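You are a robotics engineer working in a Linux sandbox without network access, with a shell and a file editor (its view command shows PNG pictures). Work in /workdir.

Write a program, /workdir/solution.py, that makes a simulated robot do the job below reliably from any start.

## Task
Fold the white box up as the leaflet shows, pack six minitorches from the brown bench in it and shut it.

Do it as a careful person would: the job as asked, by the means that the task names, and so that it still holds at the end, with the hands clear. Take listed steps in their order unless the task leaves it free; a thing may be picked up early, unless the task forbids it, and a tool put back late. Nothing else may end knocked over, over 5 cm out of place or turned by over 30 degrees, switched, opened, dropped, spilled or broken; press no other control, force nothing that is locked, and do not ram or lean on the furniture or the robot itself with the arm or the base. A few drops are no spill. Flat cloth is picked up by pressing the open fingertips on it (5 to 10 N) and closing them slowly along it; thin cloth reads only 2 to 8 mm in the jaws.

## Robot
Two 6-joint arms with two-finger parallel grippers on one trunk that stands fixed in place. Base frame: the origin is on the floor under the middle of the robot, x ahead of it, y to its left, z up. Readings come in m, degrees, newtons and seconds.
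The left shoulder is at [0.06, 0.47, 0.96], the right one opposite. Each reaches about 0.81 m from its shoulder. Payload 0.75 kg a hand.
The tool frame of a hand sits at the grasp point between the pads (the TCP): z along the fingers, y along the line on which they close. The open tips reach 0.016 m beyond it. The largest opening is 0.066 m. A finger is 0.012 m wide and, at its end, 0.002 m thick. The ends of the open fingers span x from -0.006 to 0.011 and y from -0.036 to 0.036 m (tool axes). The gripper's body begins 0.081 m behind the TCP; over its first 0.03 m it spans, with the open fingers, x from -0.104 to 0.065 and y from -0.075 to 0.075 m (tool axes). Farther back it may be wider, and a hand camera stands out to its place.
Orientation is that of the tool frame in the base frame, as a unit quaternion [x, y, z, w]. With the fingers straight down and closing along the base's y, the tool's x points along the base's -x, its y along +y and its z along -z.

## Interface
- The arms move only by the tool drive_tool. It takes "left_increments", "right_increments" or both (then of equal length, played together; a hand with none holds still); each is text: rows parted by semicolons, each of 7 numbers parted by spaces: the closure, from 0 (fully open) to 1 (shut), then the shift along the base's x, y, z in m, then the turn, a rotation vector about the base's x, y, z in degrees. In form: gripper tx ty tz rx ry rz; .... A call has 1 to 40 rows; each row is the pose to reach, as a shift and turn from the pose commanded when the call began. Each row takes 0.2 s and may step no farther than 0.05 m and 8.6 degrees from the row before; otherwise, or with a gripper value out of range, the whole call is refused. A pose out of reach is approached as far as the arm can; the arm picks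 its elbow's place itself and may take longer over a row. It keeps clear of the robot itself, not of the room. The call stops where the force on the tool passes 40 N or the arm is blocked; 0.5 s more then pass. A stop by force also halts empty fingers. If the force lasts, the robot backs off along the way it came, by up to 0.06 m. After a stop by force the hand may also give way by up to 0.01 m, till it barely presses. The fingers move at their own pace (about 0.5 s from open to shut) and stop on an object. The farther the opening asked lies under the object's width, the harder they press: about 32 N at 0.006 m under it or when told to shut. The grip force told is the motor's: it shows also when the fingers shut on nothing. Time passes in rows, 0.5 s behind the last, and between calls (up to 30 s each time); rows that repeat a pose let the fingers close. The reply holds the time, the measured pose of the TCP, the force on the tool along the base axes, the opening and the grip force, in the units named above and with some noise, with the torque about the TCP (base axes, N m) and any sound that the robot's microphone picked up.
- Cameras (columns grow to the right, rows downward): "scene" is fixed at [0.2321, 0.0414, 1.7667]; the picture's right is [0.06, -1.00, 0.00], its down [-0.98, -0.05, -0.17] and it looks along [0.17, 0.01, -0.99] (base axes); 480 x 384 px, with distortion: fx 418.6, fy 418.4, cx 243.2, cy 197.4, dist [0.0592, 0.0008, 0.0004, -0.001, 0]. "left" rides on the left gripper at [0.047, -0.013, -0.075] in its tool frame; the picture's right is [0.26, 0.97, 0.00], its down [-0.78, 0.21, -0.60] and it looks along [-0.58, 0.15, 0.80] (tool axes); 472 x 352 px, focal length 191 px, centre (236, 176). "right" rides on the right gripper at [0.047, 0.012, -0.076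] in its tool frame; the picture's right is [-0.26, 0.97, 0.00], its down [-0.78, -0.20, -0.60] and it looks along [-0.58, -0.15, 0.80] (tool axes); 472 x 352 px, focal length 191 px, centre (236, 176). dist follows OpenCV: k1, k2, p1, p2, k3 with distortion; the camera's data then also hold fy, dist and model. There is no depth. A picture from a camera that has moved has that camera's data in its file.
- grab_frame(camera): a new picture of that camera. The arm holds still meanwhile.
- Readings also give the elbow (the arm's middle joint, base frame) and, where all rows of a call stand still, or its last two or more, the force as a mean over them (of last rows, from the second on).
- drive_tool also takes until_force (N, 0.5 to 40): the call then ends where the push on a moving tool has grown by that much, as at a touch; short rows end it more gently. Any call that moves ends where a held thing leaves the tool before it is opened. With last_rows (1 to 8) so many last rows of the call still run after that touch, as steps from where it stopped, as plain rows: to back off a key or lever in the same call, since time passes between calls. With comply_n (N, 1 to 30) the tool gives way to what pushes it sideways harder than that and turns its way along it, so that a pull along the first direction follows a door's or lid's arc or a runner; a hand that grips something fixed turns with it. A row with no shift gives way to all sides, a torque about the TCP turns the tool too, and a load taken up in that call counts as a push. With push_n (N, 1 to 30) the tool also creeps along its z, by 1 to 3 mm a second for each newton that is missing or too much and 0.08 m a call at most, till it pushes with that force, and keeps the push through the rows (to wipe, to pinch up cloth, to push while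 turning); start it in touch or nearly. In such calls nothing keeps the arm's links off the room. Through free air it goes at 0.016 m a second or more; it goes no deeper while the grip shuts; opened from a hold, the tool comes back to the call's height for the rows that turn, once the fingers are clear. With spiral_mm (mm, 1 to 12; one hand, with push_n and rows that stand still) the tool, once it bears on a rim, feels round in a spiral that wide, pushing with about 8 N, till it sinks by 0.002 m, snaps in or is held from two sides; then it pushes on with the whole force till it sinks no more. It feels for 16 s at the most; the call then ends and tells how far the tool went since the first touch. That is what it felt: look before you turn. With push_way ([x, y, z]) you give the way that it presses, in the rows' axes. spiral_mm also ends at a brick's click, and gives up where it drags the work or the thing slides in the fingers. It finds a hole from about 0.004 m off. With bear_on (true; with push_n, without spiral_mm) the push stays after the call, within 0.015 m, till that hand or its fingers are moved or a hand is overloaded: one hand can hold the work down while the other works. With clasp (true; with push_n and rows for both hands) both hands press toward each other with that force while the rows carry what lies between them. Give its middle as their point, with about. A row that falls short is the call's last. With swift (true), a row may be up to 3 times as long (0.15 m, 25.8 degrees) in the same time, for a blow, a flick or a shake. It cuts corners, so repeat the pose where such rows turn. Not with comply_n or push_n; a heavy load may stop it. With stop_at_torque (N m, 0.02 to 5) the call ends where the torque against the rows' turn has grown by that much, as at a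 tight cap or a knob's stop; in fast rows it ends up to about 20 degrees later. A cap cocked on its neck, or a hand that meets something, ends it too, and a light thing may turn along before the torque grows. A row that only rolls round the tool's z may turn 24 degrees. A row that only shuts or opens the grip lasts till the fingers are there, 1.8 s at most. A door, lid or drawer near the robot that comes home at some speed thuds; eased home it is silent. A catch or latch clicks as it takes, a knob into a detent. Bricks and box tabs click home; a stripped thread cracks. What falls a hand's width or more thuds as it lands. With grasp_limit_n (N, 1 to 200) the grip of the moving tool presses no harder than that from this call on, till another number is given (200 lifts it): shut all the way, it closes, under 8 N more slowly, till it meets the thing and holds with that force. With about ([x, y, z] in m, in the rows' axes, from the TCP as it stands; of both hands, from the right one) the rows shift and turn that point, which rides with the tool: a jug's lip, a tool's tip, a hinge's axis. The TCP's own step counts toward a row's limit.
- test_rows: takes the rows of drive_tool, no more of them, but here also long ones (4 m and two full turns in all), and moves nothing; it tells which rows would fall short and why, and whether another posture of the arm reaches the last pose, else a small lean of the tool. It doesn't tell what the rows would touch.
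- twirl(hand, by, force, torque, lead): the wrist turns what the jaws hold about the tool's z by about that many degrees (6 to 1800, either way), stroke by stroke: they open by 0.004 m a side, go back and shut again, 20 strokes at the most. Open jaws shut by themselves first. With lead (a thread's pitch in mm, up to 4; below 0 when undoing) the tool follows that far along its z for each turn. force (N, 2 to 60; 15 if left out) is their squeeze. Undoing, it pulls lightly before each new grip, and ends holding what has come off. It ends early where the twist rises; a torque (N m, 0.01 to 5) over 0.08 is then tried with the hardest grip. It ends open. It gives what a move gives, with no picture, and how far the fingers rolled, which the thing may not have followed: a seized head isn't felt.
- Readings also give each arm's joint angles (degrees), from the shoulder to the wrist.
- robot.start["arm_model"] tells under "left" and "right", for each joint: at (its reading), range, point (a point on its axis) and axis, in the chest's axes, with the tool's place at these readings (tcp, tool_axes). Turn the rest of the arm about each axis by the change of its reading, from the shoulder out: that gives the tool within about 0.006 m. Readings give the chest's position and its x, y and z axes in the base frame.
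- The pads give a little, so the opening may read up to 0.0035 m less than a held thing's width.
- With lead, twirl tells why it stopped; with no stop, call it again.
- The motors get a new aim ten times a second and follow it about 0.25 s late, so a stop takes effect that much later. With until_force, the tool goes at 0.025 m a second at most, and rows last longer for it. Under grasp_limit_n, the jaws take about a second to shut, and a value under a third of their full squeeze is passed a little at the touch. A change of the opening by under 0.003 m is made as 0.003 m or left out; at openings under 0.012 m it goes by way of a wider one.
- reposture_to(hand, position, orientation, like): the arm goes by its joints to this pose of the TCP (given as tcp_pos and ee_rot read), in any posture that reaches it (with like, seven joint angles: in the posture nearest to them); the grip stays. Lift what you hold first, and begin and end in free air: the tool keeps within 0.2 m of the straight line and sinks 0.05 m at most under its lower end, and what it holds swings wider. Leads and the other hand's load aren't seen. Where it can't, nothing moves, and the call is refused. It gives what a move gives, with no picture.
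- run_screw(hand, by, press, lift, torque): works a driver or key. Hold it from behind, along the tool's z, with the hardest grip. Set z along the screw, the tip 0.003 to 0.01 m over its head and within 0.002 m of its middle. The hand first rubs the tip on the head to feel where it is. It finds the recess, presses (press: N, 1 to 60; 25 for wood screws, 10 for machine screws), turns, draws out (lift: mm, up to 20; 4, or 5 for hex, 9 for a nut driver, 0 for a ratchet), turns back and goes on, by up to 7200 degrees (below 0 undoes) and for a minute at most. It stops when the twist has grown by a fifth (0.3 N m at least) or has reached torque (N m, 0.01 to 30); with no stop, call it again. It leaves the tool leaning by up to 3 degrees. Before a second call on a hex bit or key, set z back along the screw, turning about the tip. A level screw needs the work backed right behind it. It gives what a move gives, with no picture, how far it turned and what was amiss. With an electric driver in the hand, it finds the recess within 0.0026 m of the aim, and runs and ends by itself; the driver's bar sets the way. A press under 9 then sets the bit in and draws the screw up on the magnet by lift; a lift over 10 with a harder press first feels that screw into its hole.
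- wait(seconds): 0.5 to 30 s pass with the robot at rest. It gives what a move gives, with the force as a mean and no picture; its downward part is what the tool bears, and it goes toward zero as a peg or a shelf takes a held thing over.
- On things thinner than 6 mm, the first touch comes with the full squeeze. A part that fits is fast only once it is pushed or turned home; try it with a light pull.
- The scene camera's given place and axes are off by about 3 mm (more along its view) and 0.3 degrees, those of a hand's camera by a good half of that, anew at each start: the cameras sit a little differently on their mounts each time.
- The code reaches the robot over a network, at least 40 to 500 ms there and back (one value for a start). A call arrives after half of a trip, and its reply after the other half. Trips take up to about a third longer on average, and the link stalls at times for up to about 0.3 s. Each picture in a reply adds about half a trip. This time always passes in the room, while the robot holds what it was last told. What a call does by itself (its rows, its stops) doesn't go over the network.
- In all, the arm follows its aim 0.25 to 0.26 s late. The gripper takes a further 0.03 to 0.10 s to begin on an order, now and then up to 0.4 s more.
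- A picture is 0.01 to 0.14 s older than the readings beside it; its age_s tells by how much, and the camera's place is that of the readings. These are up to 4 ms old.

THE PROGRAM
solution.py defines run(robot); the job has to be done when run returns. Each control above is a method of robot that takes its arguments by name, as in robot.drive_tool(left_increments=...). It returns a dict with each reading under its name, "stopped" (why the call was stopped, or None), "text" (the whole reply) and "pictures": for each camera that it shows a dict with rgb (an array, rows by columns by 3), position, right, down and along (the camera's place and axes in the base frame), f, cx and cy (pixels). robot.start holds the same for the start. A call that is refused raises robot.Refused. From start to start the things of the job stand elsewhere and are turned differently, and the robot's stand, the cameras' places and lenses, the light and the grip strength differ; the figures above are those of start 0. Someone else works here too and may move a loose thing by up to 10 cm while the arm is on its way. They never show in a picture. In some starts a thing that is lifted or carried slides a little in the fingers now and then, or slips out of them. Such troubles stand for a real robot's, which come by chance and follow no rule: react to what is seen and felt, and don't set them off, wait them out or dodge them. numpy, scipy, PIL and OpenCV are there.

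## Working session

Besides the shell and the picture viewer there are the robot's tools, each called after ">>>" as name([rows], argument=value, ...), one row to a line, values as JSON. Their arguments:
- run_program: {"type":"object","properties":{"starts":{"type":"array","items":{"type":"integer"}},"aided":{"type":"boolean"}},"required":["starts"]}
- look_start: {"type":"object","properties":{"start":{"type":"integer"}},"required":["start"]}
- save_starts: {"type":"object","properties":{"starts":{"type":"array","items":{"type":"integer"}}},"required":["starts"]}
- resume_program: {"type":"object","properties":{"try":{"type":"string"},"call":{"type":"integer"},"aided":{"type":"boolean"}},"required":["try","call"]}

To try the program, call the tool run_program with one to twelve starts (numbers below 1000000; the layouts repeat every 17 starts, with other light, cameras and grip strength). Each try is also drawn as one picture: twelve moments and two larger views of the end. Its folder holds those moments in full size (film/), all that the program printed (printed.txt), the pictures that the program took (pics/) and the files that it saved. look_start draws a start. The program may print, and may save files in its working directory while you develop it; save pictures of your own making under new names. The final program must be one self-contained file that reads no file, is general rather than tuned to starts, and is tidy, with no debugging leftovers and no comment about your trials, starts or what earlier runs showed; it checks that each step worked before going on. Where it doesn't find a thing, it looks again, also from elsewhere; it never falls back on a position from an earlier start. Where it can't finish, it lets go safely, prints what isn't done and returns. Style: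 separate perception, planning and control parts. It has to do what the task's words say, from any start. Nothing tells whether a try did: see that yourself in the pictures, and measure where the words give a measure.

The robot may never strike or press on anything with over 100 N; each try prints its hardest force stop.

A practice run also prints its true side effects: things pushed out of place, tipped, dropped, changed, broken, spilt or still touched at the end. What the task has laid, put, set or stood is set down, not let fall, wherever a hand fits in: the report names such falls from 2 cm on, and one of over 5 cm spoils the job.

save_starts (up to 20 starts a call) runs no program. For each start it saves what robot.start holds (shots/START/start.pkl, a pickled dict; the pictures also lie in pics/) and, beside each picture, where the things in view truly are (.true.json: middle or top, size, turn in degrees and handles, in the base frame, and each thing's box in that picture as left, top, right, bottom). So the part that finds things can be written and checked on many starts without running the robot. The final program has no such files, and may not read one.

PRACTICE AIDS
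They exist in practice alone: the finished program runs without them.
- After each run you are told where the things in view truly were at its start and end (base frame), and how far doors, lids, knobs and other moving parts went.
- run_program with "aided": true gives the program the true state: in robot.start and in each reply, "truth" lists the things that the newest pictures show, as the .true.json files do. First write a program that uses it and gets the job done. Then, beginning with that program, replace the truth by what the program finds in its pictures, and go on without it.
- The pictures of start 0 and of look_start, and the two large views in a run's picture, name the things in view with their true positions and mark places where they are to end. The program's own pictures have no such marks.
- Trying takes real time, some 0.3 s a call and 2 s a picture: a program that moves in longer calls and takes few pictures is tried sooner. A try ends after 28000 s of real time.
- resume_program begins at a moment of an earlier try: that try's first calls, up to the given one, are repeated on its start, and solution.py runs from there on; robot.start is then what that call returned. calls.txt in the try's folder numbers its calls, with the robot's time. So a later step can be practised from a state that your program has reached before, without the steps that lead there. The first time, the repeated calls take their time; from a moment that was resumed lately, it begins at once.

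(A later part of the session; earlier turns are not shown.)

```bash
cd /workdir && sed -n 400,731p src/e_job.py
```

```text
                        lambda option: [front_grip(self.box(), *option)], self.obstacles("right"),
                        lambda option: -option[1] / 60 - option[0] / 100)

        def grip(box, **how):
            return front_grip(box, *option, **how)

        def way():
            box = self.box()
            return [drawn_back(grip(box), 75, 34), drawn_back(grip(box), 0, 34, 12), grip(box, gap=0, dwell=2)]

        self.rig.go("right", *self.approach("right", way), grasp_limit_n=200)
        self.tell("front held")  #dev
        self.check_grip("right", "front wall", 6, 12)
        return grip

    def raise_lid(self):
        """Tip the box to get a finger under the flap, and swing the back wall up by it."""
        rig, front = self.rig, self.take_front()
        box = self.box()

        def way(option):
            def at(*angles, **how):
                return under_flap(box, *option, *angles, **how)
            return [at(0, along=348, height=130), at(0, along=348, height=12), at(0, height=12, step=10),
                    *[at(back) for back in (12, 25, 40, 55, 70, 85)], at(91, 10), at(91, 18, dwell=12), at(85, 10), at(70, 8), at(52, 8)]

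        stations = way(choose(self.belief, "left", list(itertools.product((0, -12, 12), (1, -1))), way, self.obstacles("left"),
                              lambda option: abs(option[0]) / 30))
        self.fly("left", stations[0])
        self.belief.suspect({"back": 38, "lid": 7}, {"back": 0, "lid": 0}, {"back": 20, "lid": 4})
        rig.go("right", front(tipped(box, 14, "front"), push=2 * DOWN, step=10))
        self.tell("tipped")  #dev
        self.check_grip("right", "front wall", 6, 12)
        rig.go("left", *stations[1:3])
        rig.move(left=stations[3:4], right=[front(box, push=2 * DOWN, step=10), front(box, push=8 * DOWN)])
        rig.go("left", *stations[4:-3])
        self.tell("up")  #dev
        rig.go("left", *stations[-3:], drawn_back(stations[-1], 70))
        self.release("right")

    def bend(self, name, grip, options, cost, most):
        """Turn the box so that a wing or the flap is within reach, take that by its edge and overbend it.

        An option is (the box's turn, the hand's tilt, its flip); grip(box, angles, tilt, flip) gives the station that holds.
        """
        rig, belief, front = self.rig, self.belief, self.take_front()
        rest = belief.angles()

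        def place(option):
            return ROLL_PLACE @ pose(R=turn(UP, option[0]))

        def way(option):
            def at(degrees, **how):
                return grip(place(option), {**rest, name: degrees}, *option[1:], **how)

            now = rest[name]
            return [drawn_back(at(now), 55, 60), drawn_back(at(now), 20), at(now, step=15), at(now, gap=14), at(now, gap=0, dwell=2),
                    *[at(degrees) for degrees in range(int(now) + 20, most, 20)], at(most, dwell=15),
                    *[at(share * most) for share in (0.85, 0.7, 0.55)]]

        option = choose(belief, "left", options, way, lambda option: rim_points(unfold(rest, place(option)), ("flap",)), cost)
        goal = place(option)
        rig.go("right", front(self.box()), front(goal, step=15), front(goal, push=8 * DOWN))
        belief.place_box(goal, 4 * MM)
        stations = way(option)
        self.fly("left", stations[0])
        rig.go("left", stations[1])
        rig.settle("left")
        rig.go("left", *stations[2:5], grasp_limit_n=200)
        self.tell("took " + name + str(option))  #dev
        self.check_grip("left", name)
        belief.suspect(*[{name: share * most} for share in (0.55, 0.36, 0.18, 0)])
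        rig.go("left", *stations[5:-3])
        self.tell("bent")  #dev
        self.check_grip("left", name)
        rig.go("left", *stations[-3:])
        self.release("left", 24, 60)
        belief.expect({name: 0.55 * most}, 3)
        for other, sigma in (("back", 3), ("lid", 3), ("flap", 7)):
            belief.expect({other: belief.angle(other)}, sigma)
        rig.go("right", front(goal), front(ROLL_PLACE, step=15))
        belief.place_box(ROLL_PLACE, 4 * MM)
        self.release("right")

    def fold_wing(self, name):
        turns = (3, 7) if name == "far wing" else (-11, -14, -17, -20)
        self.bend(name, functools.partial(wing_grip, name), list(itertools.product(turns, (24, 29), (1, -1))),
                  lambda option: abs(option[0]) / 10 + abs(option[1] - 29) / 10, 163)

    def fold_flap(self):
        self.bend("flap", flap_grip, list(itertools.product((0,), (0, 10, 20), (1, -1))), lambda option: option[1] / 40, 125)


class Packing(Skills):
    """Moves the torches: out of the way of the folding, and into the box."""

    def is_inside(self, torch):
        return (np.abs(carry(inverse(self.box()), torch[:3, 3])[:2]) < [0.1, 0.083]).all()

    def torches_in(self, view):
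        found = find_torches(view, self.belief.camera(view, self.rig.q()))
        return [(T, whole) for T, whole in found if np.linalg.norm(T[:2, 3] - [0.4, 0]) < 0.5]

    def loose_torches(self, count):
        """The torches on the bench, from one lookout after another till so many show whole."""
        best = []
        for lookout in TORCH_LOOKOUTS:
            found = [(T, whole) for T, whole in self.torches_in(self.view_from(*lookout)) if not self.is_inside(T)]
            best = max(best, found, key=lambda found: sum(1 + whole for _, whole in found))
            if sum(whole for _, whole in best) >= count:
                break
        return [T for T, _ in best]

    def packed_torches(self):
        view = self.survey()
        if view.name != "left":
            view = self.view_from(*BOX_LOOKOUTS[0])
        return [pose([0, 0, CARD]) @ T for T, _ in self.torches_in(view) if self.is_inside(T)]

    def pick(self, side, torch, hold, lean):
        """Grip a torch; gives where it lay, or None if the hand is empty and clear again."""
        rig = self.rig
        hover = torch_grip(torch, *hold, lean, HOVER, gap=66)
        self.fly(side, hover)
        near = [(not whole, k, T) for k, (T, whole) in enumerate(self.torches_in(rig.picture(side))) if is_near(T, torch, 0.025, 20)]
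        if not near:
            print("! not seen")  #dev
            return None
        seen = lying(*min(near)[2][:2, 3], heading(min(near)[2]), torch[2, 3])
        torch = min((seen, seen @ HALF_TURN), key=lambda T: angle_between(T, torch))
        rig.go(side, torch_grip(torch, *hold, lean, 24, gap=44))
        rig.settle(side, within=1.5 * MM)
        rig.go(side, torch_grip(torch, *hold, lean, step=10), torch_grip(torch, *hold, lean, gap=0, dwell=1), grasp_limit_n=200)
        self.tell("gripped %s %s %s" % (hold, lean, min(near)[0]))  #dev
        if 0.014 < rig.arms[side].gap < 0.034:
            return torch
        rig.go(side, torch_grip(torch, *hold, lean, gap=44), hover)
        return None

    def lay(self, side, target, hold, lean):
        rig, gap = self.rig, self.rig.arms[side].gap / MM + 9
        rig.settle(side, within=1.5 * MM)
        rig.go(side, torch_grip(target, *hold, lean, 8, step=15), torch_grip(target, *hold, lean, -1, step=4, dwell=1),
               torch_grip(target, *hold, lean, -1, gap=gap, dwell=2))
        self.tell("laid")  #dev
        rig.go(side, torch_grip(target, *hold, lean, HOVER + 15, step=15))

    def transfer(self, side, torch, plan):
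        """Take up a torch and lay it on its target; where the way is barred, it is put back."""
        rig, (hold, lean, target, last_lean), box = self.rig, plan, self.box()
        torch = self.pick(side, torch, hold, lean)
        if torch is None:
            return
        height = 64 if self.is_inside(target) else 27
        try:
            rig.go(side, torch_grip(torch, *hold, lean, height, step=15), torch_grip(target, *hold, last_lean, height, step=25), unbroken=True)
            self.tell("carried")  #dev
            if rig.arms[side].gap < 0.012:
                rig.go(side, drawn_back(Station(rig.tool(side)), 60))
                return
            if self.is_inside(target):
                self.sight(side)
                target = self.box() @ inverse(box) @ target
            rig.go(side, torch_grip(target, *hold, last_lean, height))
        except rig.troubles:
            if rig.arms[side].gap > 0.012:
                rig.go(side, torch_grip(torch, *hold, lean, height, step=25))
                self.lay(side, torch, hold, lean)
            raise
        self.lay(side, target, hold, last_lean)

    def move(self, torch, targets, points):
        """Try to lay a torch on the best of some targets; gives False if neither hand has a way to."""
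        for side in HANDS if any(map(self.is_inside, targets)) else HANDS[::-1]:
            plan = plan_transfer(self.belief, side, torch, targets, points)
            if plan:
                self.fly(other_hand(side), PARK[other_hand(side)])
                self.transfer(side, torch, plan)
                return True
        return False

    def points_without(self, torch, torches):
        return np.vstack([rim_points(self.belief.frames()), torch_points([T for T in torches if T is not torch])])

    def in_the_way(self, torches):
        """The torches that lie where the box is folded."""
        return [T for T in torches if (carry(T, TORCH.corners)[:, :2] * [-1, 1] > [-0.5, ROLL_PLACE[1, 3] - 0.126]).all(1).any()]

    def make_room(self):
        for _ in range(TORCHES + TRIES):
            torches = self.loose_torches(TORCHES)
            if not self.in_the_way(torches):
                return
            torch = self.in_the_way(torches)[0]
            points = self.points_without(torch, torches)
            spots = free_spots(np.arange(0.31, 0.58, 0.02), np.arange(-0.06, -0.21, -0.02), points)
            spots.sort(key=lambda T: np.linalg.norm((T - torch)[:2, 3]))
            if not self.move(torch, spots[:24:2], points):
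                raise Trouble("a torch lies in the way and cannot be put aside")
        raise Trouble("a torch still lies in the way")

    def pack_one(self, torch, place, points):
        """Take a torch to a place in the box or, if no one hand reaches both, to the bench's middle; gives False if there is no way."""
        if self.move(torch, [place], points):
            return True
        spots = free_spots((0.37, 0.33, 0.41, 0.3), (-0.02, -0.05, 0.0, -0.08), points)
        relays = (T for T in spots if not is_near(T, torch, 0.02, 20) and plan_transfer(self.belief, "left", T, [place], points))
        return self.move(torch, list(itertools.islice(relays, 8)), points)

    def pack(self):
        """Fill the places from the back; a torch that has come to lie askew in the box is laid again."""
        relays = 0
        for _ in range(4 * TORCHES):
            self.bring_box(ROLL_PLACE)
            packed = self.packed_torches()
            places = [self.box() @ place for place in PLACES]
            askew = [T for T in packed if not any(is_near(T, place, 0.011, 14) for place in places) and relays < TRIES]
            loose = self.loose_torches(TORCHES - len(packed)) if len(packed) < TORCHES else []
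            print("torches", [tuple(np.round([*carry(inverse(self.box()), T[:3, 3])[:2] * 1000, (np.degrees(heading(inverse(self.box()) @ T)) + 90) % 180 - 90]).astype(int).tolist()) for T in packed + loose])  #dev
            for torch in askew + sorted(loose, key=lambda T: np.linalg.norm((T - places[0])[:2, 3])):
                taken = torch_points([T for T in packed if T is not torch])
                free = [place for place in places if is_free(place, taken, [0.038, 0.017])]
                free = free or sorted(places, key=lambda place: -min(np.linalg.norm((T - place)[:2, 3]) for T in packed if T is not torch))
                if self.pack_one(torch, free[0], self.points_without(torch, packed + loose)):
                    relays += self.is_inside(torch)
                    break
            else:
                if len(packed) >= TORCHES:
                    return
                raise Trouble("%d torches are packed, and no other is seen within reach" % len(packed))
        raise Trouble("the torches do not all stay in the box")


class Shutting(Skills):
    """The last step of the leaflet."""

    def is_shut(self):
        back, lid = self.belief.angle("back"), self.belief.angle("lid")
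        return abs(back - 90) < 8 and abs(back + lid - 180) < 5

    def lay_lid_over(self):
        """While the right hand keeps the box in place, the left brings the lid half down and stays behind the back wall."""
        rig, belief = self.rig, self.belief

        def hook(flip):
            box = self.box()
            return [horn(box, flip, -60, 30, 40), horn(box, flip, -15, 8, 40), horn(box, flip, 8, 6, 40, step=8),
                    horn(box, flip, 8, 0, 20, push=4 * DOWN, step=4, dwell=2)]

        def push(flip):
            box, first = self.box(), on_lid(self.box(), flip, 35, 7, 120, 30)
            return [shifted(first, [0, 30, 40], 0), first,
                    *[on_lid(box, flip, *at, step=12) for at in ((68, 11, 120), (88, 15, 110), (90, 30, 80), (90, 45, 54))],
                    behind_lid(box, flip, 12, 42, 42, 66), behind_lid(box, flip, 4, 40, 40, 64, step=4, push=2 * DOWN, dwell=2)]

        right = max((1, -1), key=lambda flip: room_along(belief.chains["right"], hook(flip)))
        left = max((1, -1), key=lambda flip: room_along(belief.chains["left"], push(flip)))
        self.fly("left", push(left)[0])
        rig.go("right", *self.approach("right", lambda: hook(right)))
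        self.tell("horn")  #dev
        along = self.box()[:3, 1]
        belief.shift_box(along * np.clip(rig.error("right") @ along, -4 * MM, 4 * MM))
        box, stations = self.box(), push(left)
        belief.suspect({"back": 50, "lid": 45}, {"back": 88, "lid": 92}, {"back": 50, "lid": 25}, {"back": 37, "lid": 7},
                       {"back": 85, "lid": 75}, {"back": 70, "lid": 45})
        rig.go("left", *stations[:-1])
        self.tell("up")  #dev
        rig.go("right", horn(box, right, 8, 0, 30), horn(box, right, -45, 5, 30, step=12), horn(box, right, -70, 50, 64))
        rig.go("left", stations[-1])
        self.tell("behind")  #dev
        return left, right

    def shut(self):
        """The right hand takes the lid's edge between two fingertips, bends the flap in behind the inner wall and presses."""
        if self.is_shut():
            return
        self.bring_box(ROLL_PLACE)
        rig, (left, flip) = self.rig, self.lay_lid_over()
        box = self.box()
        along, first = box[:3, 1], near_edge(box, flip, 45, 30, 64, step=15)
        rig.go("right", shifted(first, [0, -45, 35]), first,
               *[near_edge(box, flip, lid, lean, 64, step=8) for lid, lean in ((55, 26), (65, 22), (73, 19))])
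        self.tell("low")  #dev
        rig.go("right", round_edge(box, flip, 73, 69, 22, step=5), round_edge(box, flip, 74, 90, 22, step=4, push=1.5 * along),
               round_edge(box, flip, 75, 112, 21, step=4, push=3 * along, dwell=2))
        self.tell("pushed")  #dev
        rig.go("right", round_edge(box, flip, 80, 112, 17, step=4, push=3 * along + DOWN, dwell=2))
        self.tell("in")  #dev
        rig.go("right", near_edge(box, flip, 80, 20, 28, step=4, push=DOWN), near_edge(box, flip, 81, 12, 52, step=4, push=DOWN, dwell=1),
               near_edge(box, flip, 90, 12, 52, 14, step=3), near_edge(box, flip, 90, 12, 52, 14, push=5 * DOWN, dwell=4))
        self.tell("pressed")  #dev
        rig.go("left", behind_lid(box, left, 30, 70, 40, 66), behind_lid(box, left, 110, 130, 40, 66))
        rig.go("right", near_edge(box, flip, 90, 12, 52, 14), near_edge(box, flip, 90, 12, 52, 14, 40, step=3),
               shifted(near_edge(box, flip, 90, 30, 66), [0, -70, 60]))
        self.belief.loosen_box(4 * MM)


def steps_of(rig):
    """The steps of the job in their order: what it is, how it is done, and how it shows to be done."""
    folding, packing, shutting = Folding(rig), Packing(rig), Shutting(rig)

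    def folded(name, least):
        return lambda: rig.belief.angle(name) > least

    make_room = ("make room for the box", packing.make_room, lambda: True)
    return [make_room, ("fold up the side walls", folding.fold_sides, lambda: not folding.flat_sides()),
            *[("fold in the " + name, functools.partial(folding.fold_ear, name), folded(name, 60))
              for name in ("far back ear", "far front ear", "near back ear", "near front ear")],
            make_room, ("fold up the front wall and roll it", folding.fold_front, folding.is_rolled),
            ("raise the back wall and the lid", folding.raise_lid, folded("back", 27)),
            *[("fold in the " + name, functools.partial(folding.fold_wing, name), folded(name, 78)) for name in ("far wing", "near wing")],
            ("fold in the flap", folding.fold_flap, folded("flap", 55)),
            ("pack six torches", packing.pack, lambda: True), ("shut the box", shutting.shut, shutting.is_shut)]


def run(robot):
    rig = Rig(robot)
    skills, steps = Skills(rig), steps_of(rig)
    try:
        skills.begin()
        while steps:
            skills.carry_out(*steps[0])
            del steps[0]
        print("The box is folded, packed and shut.")
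    except rig.troubles as trouble:
        print("Giving up: %s. Not done: %s." % (trouble, "; ".join(step[0] for step in steps)))
        skills.back_off()
    for side in HANDS:
        try:
            skills.fly(side, PARK[side])
        except rig.troubles as trouble:
            print("The %s hand is not parked: %s." % (side, trouble))
```

```bash
cd /workdir && cat src/b_see.py
```

```text
# ======================================================================================
# Perception
# ======================================================================================

def _mount(sign):
    R = np.array([[0.2564 * sign, -0.7755, -0.5769], [0.9666, 0.2057 * sign, 0.153 * sign], [0.0, -0.5968, 0.8023]])
    return pose([0.047, -0.0128 * sign, -0.0752], Rotation.from_matrix(R).as_matrix())


GOOD_FIT = 0.6
SURPRISE = 45.0
CREEP = np.radians(1.2)
MOUNT = {"left": _mount(1), "right": _mount(-1)}


class View:
    """A picture, with its camera's lens and the place that came with it."""

    def __init__(self, name, data):
        self.name = name
        self.rgb = np.asarray(data["rgb"], np.float32)
        R = np.column_stack([data["right"], data["down"], data["along"]])
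        self.told = pose(data["position"], Rotation.from_matrix(R).as_matrix())
        self.focal = np.array([data["f"], data.get("fy", data["f"])])
        self.centre = np.array([data["cx"], data["cy"]])
        self.dist = np.asarray(data.get("dist", np.zeros(5)), float)

    def _distort(self, xy):
        k1, k2, p1, p2, k3 = self.dist
        x, y = xy[..., 0], xy[..., 1]
        r = x * x + y * y
        s = 1 + r * (k1 + r * (k2 + r * k3))
        return np.stack([x * s + 2 * p1 * x * y + p2 * (r + 2 * x * x),
                         y * s + p1 * (r + 2 * y * y) + 2 * p2 * x * y], -1)

    def pixels(self, camera, points):
        local = carry(inverse(camera), points)
        xy = local[..., :2] / np.maximum(local[..., 2:], 1e-3)
        return (self._distort(np.clip(xy, -3, 3)) if self.dist.any() else xy) * self.focal + self.centre

    def rays(self, camera, pixels):
        seen = (pixels - self.centre) / self.focal
        xy = seen.copy()
        for _ in range(4 if self.dist.any() else 0):
            xy += seen - self._distort(xy)
        return np.concatenate([xy, np.ones_like(xy[..., :1])], -1) @ camera[:3, :3].T

    def holds(self, pixels, margin=3):
        return ((pixels > margin) & (pixels < np.array(self.rgb.shape[1::-1]) - margin)).all(-1)

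    def colours(self, pixels):
        at = [pixels[..., 1] - 0.5, pixels[..., 0] - 0.5]
        return np.stack([map_coordinates(self.rgb[..., c], at, order=1, cval=np.nan) for c in range(3)], -1)

    def steps(self, pixels, normals, radius, level, allowed):
        """Along each normal, the offset of the best fall of a level; NaN where there is none.

        allowed(inner, outer) rates the colours on the two sides of a fall.
        """
        offsets = np.arange(-radius - 2.5, radius + 2.6, 0.5)
        colours = self.colours(pixels[:, None] + normals[:, None] * offsets[:, None])
        values = level(colours)
        fall = (values[:, 3:-7] - values[:, 7:-3]) * allowed(colours[:, :-10], colours[:, 10:])
        fall = np.nan_to_num(fall) * (1 - 0.4 * (offsets[5:-5] / radius) ** 2)
        best = fall.argmax(1)
        rows = np.arange(len(best))
        profile = values[rows[:, None], best[:, None] + np.arange(11)]
        drop = profile[:, :1] - profile[:, -1:]
        share = np.clip((profile - profile[:, -1:]) / np.where(np.abs(drop) < 1, 1, drop), -0.2, 1.2)
        found = offsets[best] + 0.5 * (share.sum(1) - 0.5)
        good = (fall[rows, best] > 14) & (best > 0) & (best < fall.shape[1] - 1)
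        return np.where(good, found, np.nan)


def robust_fit(misfit, x, information, centre, scale, sigma, rounds=4):
    """Gauss-Newton steps on misfits with outliers, under a Gaussian prior; gives x and what the data told."""
    for _ in range(rounds):
        r = misfit(x)
        J = np.column_stack([(misfit(x + 1e-5 * e) - r) / 1e-5 for e in np.eye(len(x))])
        weight = 1 / (1 + (r / scale) ** 2) / sigma ** 2
        told = J.T @ (J * weight[:, None])
        x = x - np.linalg.solve(told + information, J.T @ (weight * r) + information @ (x - centre))
    return x, told


# Edges of an open finger in the tool's frame: the two ends, and a point on the solid side.
FINGER_EDGES = np.array([[[-2.9, 33.55, 15.3], [-25.9, 39.8, -49.65], [4, 37, -20]],
                         [[7.65, 37.9, 14.6], [18.35, 58.4, -36.3], [4, 37, -20]],
                         [[7.9, 41.05, -55.35], [18.4, 41.3, -55.2], [15, 41, -65]],
                         [[12.9, 40.4, -46.5], [18.5, 41.35, -52.45], [25, 40, -45]],
                         [[1.0, 33.35, 16.9], [5.5, 33.45, 17.1], [3, 33, 0]]]) * MM


def find_mount(view):
    """How a hand's camera truly sits on the tool, from the edges of the open fingers in its picture."""
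    shares = np.linspace(0.05, 0.95, 14)[:, None]
    edges = np.concatenate([FINGER_EDGES, FINGER_EDGES * [1, -1, 1]])
    points = np.concatenate([a + shares * (b - a) for a, b, _ in edges])
    information = np.diag(1 / np.array([1.5 * MM] * 3 + [0.0025] * 3) ** 2)
    x = np.zeros(6)
    for radius in (14, 8, 4, 3):
        camera = MOUNT[view.name] @ nudge(x)
        a, b, solid = np.moveaxis(view.pixels(camera, edges), 1, 0)
        normals = (b - a)[:, ::-1] * [1, -1] / np.linalg.norm(b - a, axis=1)[:, None]
        normals = np.repeat(normals * np.sign((normals * (solid - a)).sum(1))[:, None], len(shares), 0)
        pixels = view.pixels(camera, points)
        found = view.steps(pixels, normals, radius, lambda c: c.max(-1),
                           lambda inner, outer: (outer.max(-1) < 70) & (inner.max(-1) > outer.max(-1) + 30))
        good = np.isfinite(found)
        seen = pixels[good] + normals[good] * found[good, None]
        x, _ = robust_fit(
            lambda x: ((view.pixels(MOUNT[view.name] @ nudge(x), points[good]) - seen) * normals[good]).sum(1),
            x, information, np.zeros(6), radius / 6, 1.0)
    return MOUNT[view.name] @ nudge(x)


def first_hits(bodies, origin, rays):
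    """For each ray, the index of the first of the placed solids that it meets (-1: none), and how far off."""
    depths = []
    for solid, frame in bodies:
        depths.append(solid.hit(carry(inverse(frame), origin), rays @ frame[:3, :3]))
    depths = np.array(depths)
    nearest = depths.min(0)
    return np.where(np.isfinite(nearest), depths.argmin(0), -1), nearest


def box_outline(view, camera, frames, screens):
    """Points where a white face of the box ends, against the background or against its own brown cut edge.

    Gives their panels' indices, their places on the flat blank, their pixels, the outward normals there, and by how many
    pixels each may be off.
    """
    names, eye = list(PANELS), camera[:3, 3]
    owner = np.concatenate([np.full(len(PANELS[n].rim), k) for k, n in enumerate(names)])
    flat = np.concatenate([PANELS[n].rim for n in names])
    points = np.concatenate([carry(frames[n], PANELS[n].rim) for n in names])
    along = np.concatenate([PANELS[n].rim_along @ frames[n][:3, :3].T for n in names])
    pixels = view.pixels(camera, points)
    depth = carry(inverse(camera), points)[:, 2]
    tangents = view.pixels(camera, points + along * MM) - pixels
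    length = np.linalg.norm(tangents, axis=1)
    keep = view.holds(pixels) & (depth > 0.02) & (length > 0.25 * view.focal[0] * MM / np.maximum(depth, 0.02))
    owner, flat, pixels, depth, cut = owner[keep], flat[keep], pixels[keep], depth[keep], IS_CUT[keep]
    normals = tangents[keep, ::-1] * [1, -1] / length[keep, None]
    bodies = [(PANELS[n].solid, frames[n]) for n in names] + screens
    placed = np.array([frame for _, frame in bodies])

    def meets(offset):
        rays = view.rays(camera, pixels + normals * offset)
        index, far = first_hits(bodies, eye, rays)
        inside = ((eye + rays * np.nan_to_num(far, posinf=0)[:, None] - placed[index, :3, 3]) * placed[index, :3, 2]).sum(1)
        return np.where(cut & (index < len(names)) & (np.abs(inside - CARD / 2) < CARD / 2 - 1e-6), -1, index)

    normals = normals * np.where(meets(0.05) == owner, -1, 1)[:, None]
    keep = (meets(-0.05) == owner) & (meets(0.05) < 0) & (meets(1.5) < 0) & (meets(3) < 0)
    inner = meets(-2.5)
    keep &= (inner >= 0) & (inner < len(names))
    return owner[keep], flat[keep], pixels[keep], normals[keep], np.hypot(0.9, view.focal[0] * 0.9 * MM / depth[keep])


def pallor(colours):
    """A level that is high on card, lit or shaded, and low on the browns of the bench and the cut edges."""
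    return colours @ np.array([-1.25, 1, 1], np.float32)


def warmth(colours):
    return np.log(colours + 5) @ np.array([1, -0.5, -0.5], np.float32)


def card_ends(inner, outer):
    """Whether the first colours are those of card and the second brown."""
    return ((warmth(outer) > warmth(inner) + 0.12) & (inner.min(-1) > 50) & (inner.max(-1) < 1.6 * inner.min(-1))
            & (outer[..., 0] > 30) & (outer[..., 1] < 1.15 * outer[..., 0]))


def surfaces(view):
    """For each pixel: 1 where it is pale like card, -1 where it is brown like the bench, else 0."""
    rgb = cv2.GaussianBlur(view.rgb, (0, 0), 0.7) + 5
    warm, green, low = rgb[..., 0] / rgb[..., 2], rgb[..., 1] / np.sqrt(rgb[..., 0] * rgb[..., 2]), rgb.min(-1)
    white = np.percentile(low, 99.5)
    bright = (low > 0.7 * white) & (rgb.max(-1) < 252)
    if not bright.any():
        return np.zeros_like(low)
    warm, green = np.log(warm / np.median(warm[bright])), np.abs(np.log(green / np.median(green[bright])))
    card = (np.abs(warm) < 0.15) & (green < 0.08) & (low > 0.42 * white)
    bench = (warm > 0.22) & (warm < 0.95) & (green < 0.13) & (rgb[..., 0] > 0.16 * white)
    return card.astype(np.float32) - bench


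def find_box(view, camera, angles, near, yaws):
    """The pose at which the box's silhouette best parts card from bench."""
    cell, half = 4 * MM, 100
    xs, ys = near[0] + cell * np.arange(-half - 70, half + 71), near[1] + cell * np.arange(-half - 90, half + 91)
    grid = np.stack([*np.meshgrid(xs, ys, indexing="ij"), np.full((len(xs), len(ys)), BENCH)], -1)
    pixels = view.pixels(camera, grid).astype(np.float32) - 0.5
    top = cv2.remap(surfaces(view), pixels[..., 0], pixels[..., 1], cv2.INTER_LINEAR)
    eye, found = camera[:3, 3], []
    for yaw in yaws:
        shape = np.zeros((2 * half + 1, 2 * half + 1), np.uint8)
        for name, frame in unfold(angles, lying(*near, yaw)).items():
            rays = carry(frame, PANELS[name].solid.corners) - eye
            spots = (eye + rays * (BENCH - eye[2]) / rays[:, 2:])[:, :2]
            cv2.fillConvexPoly(shape, cv2.convexHull(np.int32(16 * ((spots - near) / cell + half))[:, ::-1].copy()), 1, shift=4)
        band = np.ones((7, 7), np.uint8)
        inside, ring = shape - cv2.erode(shape, band), cv2.dilate(shape, band) - shape
        template = (0.15 * shape + inside - 1.3 * ring).astype(np.float32)
        scores = cv2.matchTemplate(top, template, cv2.TM_CCORR) / np.abs(template).sum()
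        i, j = np.unravel_index(scores.argmax(), scores.shape)
        found.append((scores[i, j], xs[i + half], ys[j + half], yaw))
    return lying(*max(found)[1:])


def find_torches(view, camera):
    """The poses of the torches in a picture, each with whether it shows whole; dark panels tell touching ones apart."""
    eye, middle = camera[:3, 3], BENCH + 10 * MM
    ways = np.array([[cos(a), sin(a)] for a in range(0, 360, 10)])

    def flatten(rays):
        return (eye + rays * (middle - eye[2]) / rays[:, 2:])[:, :2]

    def fit(spots):
        reach = (spots @ ways.T).max(0)

        def misfit(x):
            return ((flatten(carry(lying(*x[:3]), TORCH.corners) - eye) @ ways.T).max(0) + x[3] - reach) / MM

        centre, (length, width), degrees = cv2.minAreaRect(np.float32(spots / MM))
        x = np.array([*np.array(centre) * MM, np.radians(degrees + 90 * (length < width)), 0])
        for scale in (4, 1.5):
            x, _ = robust_fit(misfit, x, np.diag([1, 1, 1, 1 / (0.3 * MM) ** 2]), x * [1, 1, 1, 0], scale, 1.0)
        return lying(*x[:3]), np.sqrt(np.mean(misfit(x) ** 2)) < 3

    def spots_of(mask):
        rays = view.rays(camera, (np.argwhere(mask)[:, ::-1] + 0.5) / 2)
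        return flatten(rays[rays[:, 2] < -0.15])

    def area(spots):
        return cv2.contourArea(cv2.convexHull(np.float32(spots / MM))) if len(spots) > 30 else 0

    def parts(mask):
        count, labels = cv2.connectedComponents(np.uint8(mask))
        return [labels == k for k in range(1, count) if (labels == k).sum() > 60]

    def off_panel(spots, panel):
        centre, sides, degrees = cv2.minAreaRect(np.float32(panel / MM))
        along = (spots / MM - centre) @ _about_z(np.radians(degrees + 90 * (sides[0] < sides[1])))[:2, :2]
        return (np.abs(along) / [38, 15]).max(1)

    rgb = cv2.resize(view.rgb, None, fx=2, fy=2, interpolation=cv2.INTER_LINEAR) + 8
    found = []
    for green in parts(rgb[..., 1] > 1.45 * np.maximum(rgb[..., 0], rgb[..., 2])):
        spots = spots_of(green)
        groups = [spots]
        if area(spots) > 3600:
            hull = cv2.fillConvexPoly(np.zeros(green.shape, np.uint8), cv2.convexHull(np.int32(np.argwhere(green)[:, ::-1])), 1)
            dark = np.uint8((hull > 0) & (rgb[..., 1] < 0.45 * np.median(rgb[green, 1])) & (rgb[..., 2] > 0.85 * rgb[..., 0]))
            panels = [p for p in map(spots_of, parts(cv2.morphologyEx(dark, cv2.MORPH_OPEN, np.ones((3, 3))))) if area(p) > 250]
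            if len(panels) > 1:
                owner = np.argmin([off_panel(spots, panel) for panel in panels], 0)
                groups = [spots[owner == k] for k in range(len(panels))]
        found += [fit(group) for group in groups if area(group) > 400]
    return found


class Belief:
    """One Gaussian estimate of the box's pose and creases, the arms' errors and the scene camera's error."""

    def __init__(self, chains):
        self.chains = chains
        self.mounts = dict(MOUNT)
        spread = {"box": [0.02, 0.02, 0.1], "creases": [1e-4] * len(CREASES),
                  "scene": [3 * MM, 3 * MM, 6 * MM, 0.005, 0.005, 0.005]}
        for side in HANDS:
            spread[side + " stand"] = [4 * MM, 4 * MM, 0.5 * MM]
            spread[side + " joints"] = np.radians([0.7, 0.7, 0.7, 1.5, 2, 3.5])
            spread[side + " flex"] = np.radians([0.4, 0.6, 0.8, 0.8])
            spread[side + " hand"] = [0.5 * MM] * 3 + [0.002] * 3
            spread[side + " local"] = [0.6 * MM] * 3 + [0.002] * 3
        ends = np.cumsum([len(v) for v in spread.values()])
        self.at = {name: np.arange(end - len(v), end) for (name, v), end in zip(spread.items(), ends)}
        self.x = np.zeros(ends[-1])
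        self.cov = np.diag(np.concatenate(list(spread.values())) ** 2)
        self.seen_from = {side: None for side in HANDS}
        self.states = [{}]

    # ---- what is believed

    def box(self, x=None):
        return lying(*(self.x[self.at["box"]] if x is None else x))

    def angles(self):
        return dict(zip(CREASES, np.degrees(self.x[self.at["creases"]])))

    def angle(self, name):
        return self.angles()[name]

    def doubt(self, name):
        k = self.at["creases"][CREASES.index(name)]
        return np.degrees(np.sqrt(self.cov[k, k]))

    def frames(self):
        return unfold(self.angles(), self.box())

    def _hand_errors(self, side, q):
        """How the state bears on the error of a tool's pose, in the tool's own axes."""
        chain = self.chains[side]
        R = chain.tool(q)[:3, :3]
        J = np.kron(np.eye(2), R.T) @ chain.jacobian(q)
        H = np.zeros((6, len(self.x)))
        H[:3, self.at[side + " stand"]] = R.T
        H[:, self.at[side + " joints"]] = J
        H[:, self.at[side + " flex"]] = (J * chain.levers(q).sum(1))[:, 1:5]
        H[:, self.at[side + " hand"]] = np.eye(6)
        H[:, self.at[side + " local"]] = np.eye(6)
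        return H

    def tool(self, side, q):
        """Where the tool truly is when the joints read q."""
        return self.chains[side].tool(q) @ nudge(self._hand_errors(side, q) @ self.x)

    def joints(self, side, T):
        """What the joints must read for the tool to be truly at T; None if it is too far."""
        chain = self.chains[side]
        q = chain.joints(T)
        for _ in range(2):
            if q is not None:
                q = chain.joints(T @ inverse(nudge(self._hand_errors(side, q) @ self.x)))
        return q

    # ---- what changes it

    def _reset(self, k, value, sigma):
        self.cov[k, :] = self.cov[:, k] = 0
        self.x[k], self.cov[k, k] = value, sigma ** 2

    def place_box(self, T, sigma=0.01):
        for k, value, s in zip(self.at["box"], (*T[:2, 3], heading(T)), (sigma, sigma, sigma / 0.15)):
            self._reset(k, value, s)

    def shift_box(self, shift):
        self.x[self.at["box"][:2]] += shift[:2]

    def loosen_box(self, sigma):
        k = self.at["box"]
        self.cov[k, k] += np.array([sigma, sigma, sigma / 0.12]) ** 2

    def expect(self, angles, sigma):
        """Take these creases to stand at these angles, give or take sigma degrees."""
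        for name, degrees in angles.items():
            self._reset(self.at["creases"][CREASES.index(name)], np.radians(degrees), np.radians(sigma))
        self.states = [{}]

    def suspect(self, *states):
        """Take some creases to stand near one of these sets of angles, till a picture tells which."""
        self.expect(states[0], 10)
        self.states = states

    def _camera(self, view, q):
        """The camera's pose as a function of six error terms, and how the state bears on those."""
        if view.name == "scene":
            H = np.zeros((6, len(self.x)))
            H[:, self.at["scene"]] = np.eye(6)
            return (lambda e: view.told @ nudge(e)), H
        read = self.chains[view.name].tool(q[view.name])
        return (lambda e: read @ nudge(e) @ self.mounts[view.name]), self._hand_errors(view.name, q[view.name])

    def camera(self, view, q):
        place, H = self._camera(view, q)
        return place(H @ self.x)

    def _forget_local(self, side, q):
        if self.seen_from[side] is not None:
            keep = np.exp(-np.abs(q - self.seen_from[side]).sum() / 1.5)
            k = self.at[side + " local"]
            self.x[k] *= keep
            self.cov[k, :] *= keep
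            self.cov[:, k] *= keep
            self.cov[k, k] += (1 - keep ** 2) * np.array([0.6 * MM] * 3 + [0.002] * 3) ** 2
        self.seen_from[side] = q

    def screens(self, q, gaps):
        """The solids of both hands and forearms, where they are believed to be."""
        return [body for side in HANDS for body in arm_bodies(self.chains[side], q[side], self.tool(side, q[side]), gaps[side])]

    def _fit(self, view, place, screens, loose, centre, information):
        """Fit the camera's error, the box's pose and the loose creases to a picture.

        Gives the share of the outline that was found, the fitted values and what the picture told of them.
        """
        angles = self.angles()

        def frames_at(z):
            return unfold({**angles, **dict(zip(loose, np.degrees(z[9:])))}, self.box(z[6:9]))

        def misfit(z):
            T = np.array(list(frames_at(z).values()))[owner]
            points = np.einsum("nij,nj->ni", T[:, :3, :3], flat) + T[:, :3, 3]
            return ((view.pixels(place(z[:6]), points) - seen) * normals).sum(1) / blur

        z = centre
        for radius in (8, 5, 3, 3) if view.name == "scene" else (22, 13, 7, 4, 3):
            camera = place(z[:6])
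            owner, flat, pixels, normals, blur = box_outline(view, camera, frames_at(z), screens)
            found = view.steps(pixels, normals, radius, pallor, card_ends)
            seen = pixels + normals * np.nan_to_num(found)[:, None]
            good = np.isfinite(found) & (first_hits(screens, camera[:3, 3], view.rays(camera, seen - 3 * normals))[0] < 0)
            if good.sum() < 12:
                return 0.0, z, None
            within, beyond = view.colours(pixels - 2.5 * normals), view.colours(pixels + 3.5 * normals)
            card = np.nanmedian(within[good], 0)
            telling = good | card_ends(card, within) | (beyond > 0.72 * card).all(1) | card_ends(within, beyond)
            owner, flat, normals, seen, blur = owner[good], flat[good], normals[good], seen[good], blur[good]
            z, told = robust_fit(misfit, z, information, centre, radius / 6, 1.0, rounds=3)
        return (np.abs(misfit(z)) < 0.8).sum() / max(telling.sum(), len(good) / 3), z, told

    def observe(self, view, q, gaps):
        """Learn from the box's outline in a picture; gives False, and learns nothing, where it does not fit the belief."""
        if view.name != "scene":
            self._forget_local(view.name, q[view.name])
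        place, H = self._camera(view, q)
        loose = [name for name in CREASES if self.doubt(name) > 0.02]
        k = self.at["creases"][[CREASES.index(name) for name in loose]]
        self.cov[k, k] += CREEP ** 2
        H = np.vstack([H, np.eye(len(self.x))[np.r_[self.at["box"], k]]])
        spread = H @ self.cov @ H.T
        information, eye = np.linalg.inv(spread), self.camera(view, q)[:3, 3]
        screens = [(solid, frame) for solid, frame in self.screens(q, gaps) if solid.distance(carry(inverse(frame), eye)) > 0]
        fits = []
        for state in self.states:
            x = self.x.copy()
            x[self.at["creases"]] = np.radians(list({**self.angles(), **state}.values()))
            fits.append((*self._fit(view, place, screens, loose, H @ x, information), x))
        share, z, told, x = max(fits, key=lambda fit: fit[0])
        change = z - H @ x
        self.last = share, change @ information @ change, [round(float(f[0]), 2) for f in fits]  #dev
        if share < GOOD_FIT or change @ information @ change > SURPRISE:
            return False
        gain = self.cov @ H.T @ information
        self.x, self.states = x + gain @ change, [{}]
        self.cov = self.cov - gain @ (spread - np.linalg.inv(told + information)) @ gain.T
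        self.cov = (self.cov + self.cov.T) / 2
        return True

    def follow(self, view, q, gaps):
        """Learn from a picture, if need be taking the box to have moved a little."""
        if self.observe(view, q, gaps):
            return True
        self.loosen_box(0.02)
        return self.observe(view, q, gaps) and self.cov[self.at["box"][:2], self.at["box"][:2]].max() < (8 * MM) ** 2

    def search(self, view, q, gaps, most_turn):
        """Learn from a picture in which the box may be anywhere, turned by up to so many degrees."""
        known = self.box()
        yaws = heading(known) + np.radians(np.arange(-most_turn, most_turn + 1, 4))
        for state in self.states:
            self.place_box(find_box(view, self.camera(view, q), {**self.angles(), **state}, known[:2, 3], yaws), 0.02)
            if self.observe(view, q, gaps):
                return True
        self.place_box(known, 0.02)
        return False
```

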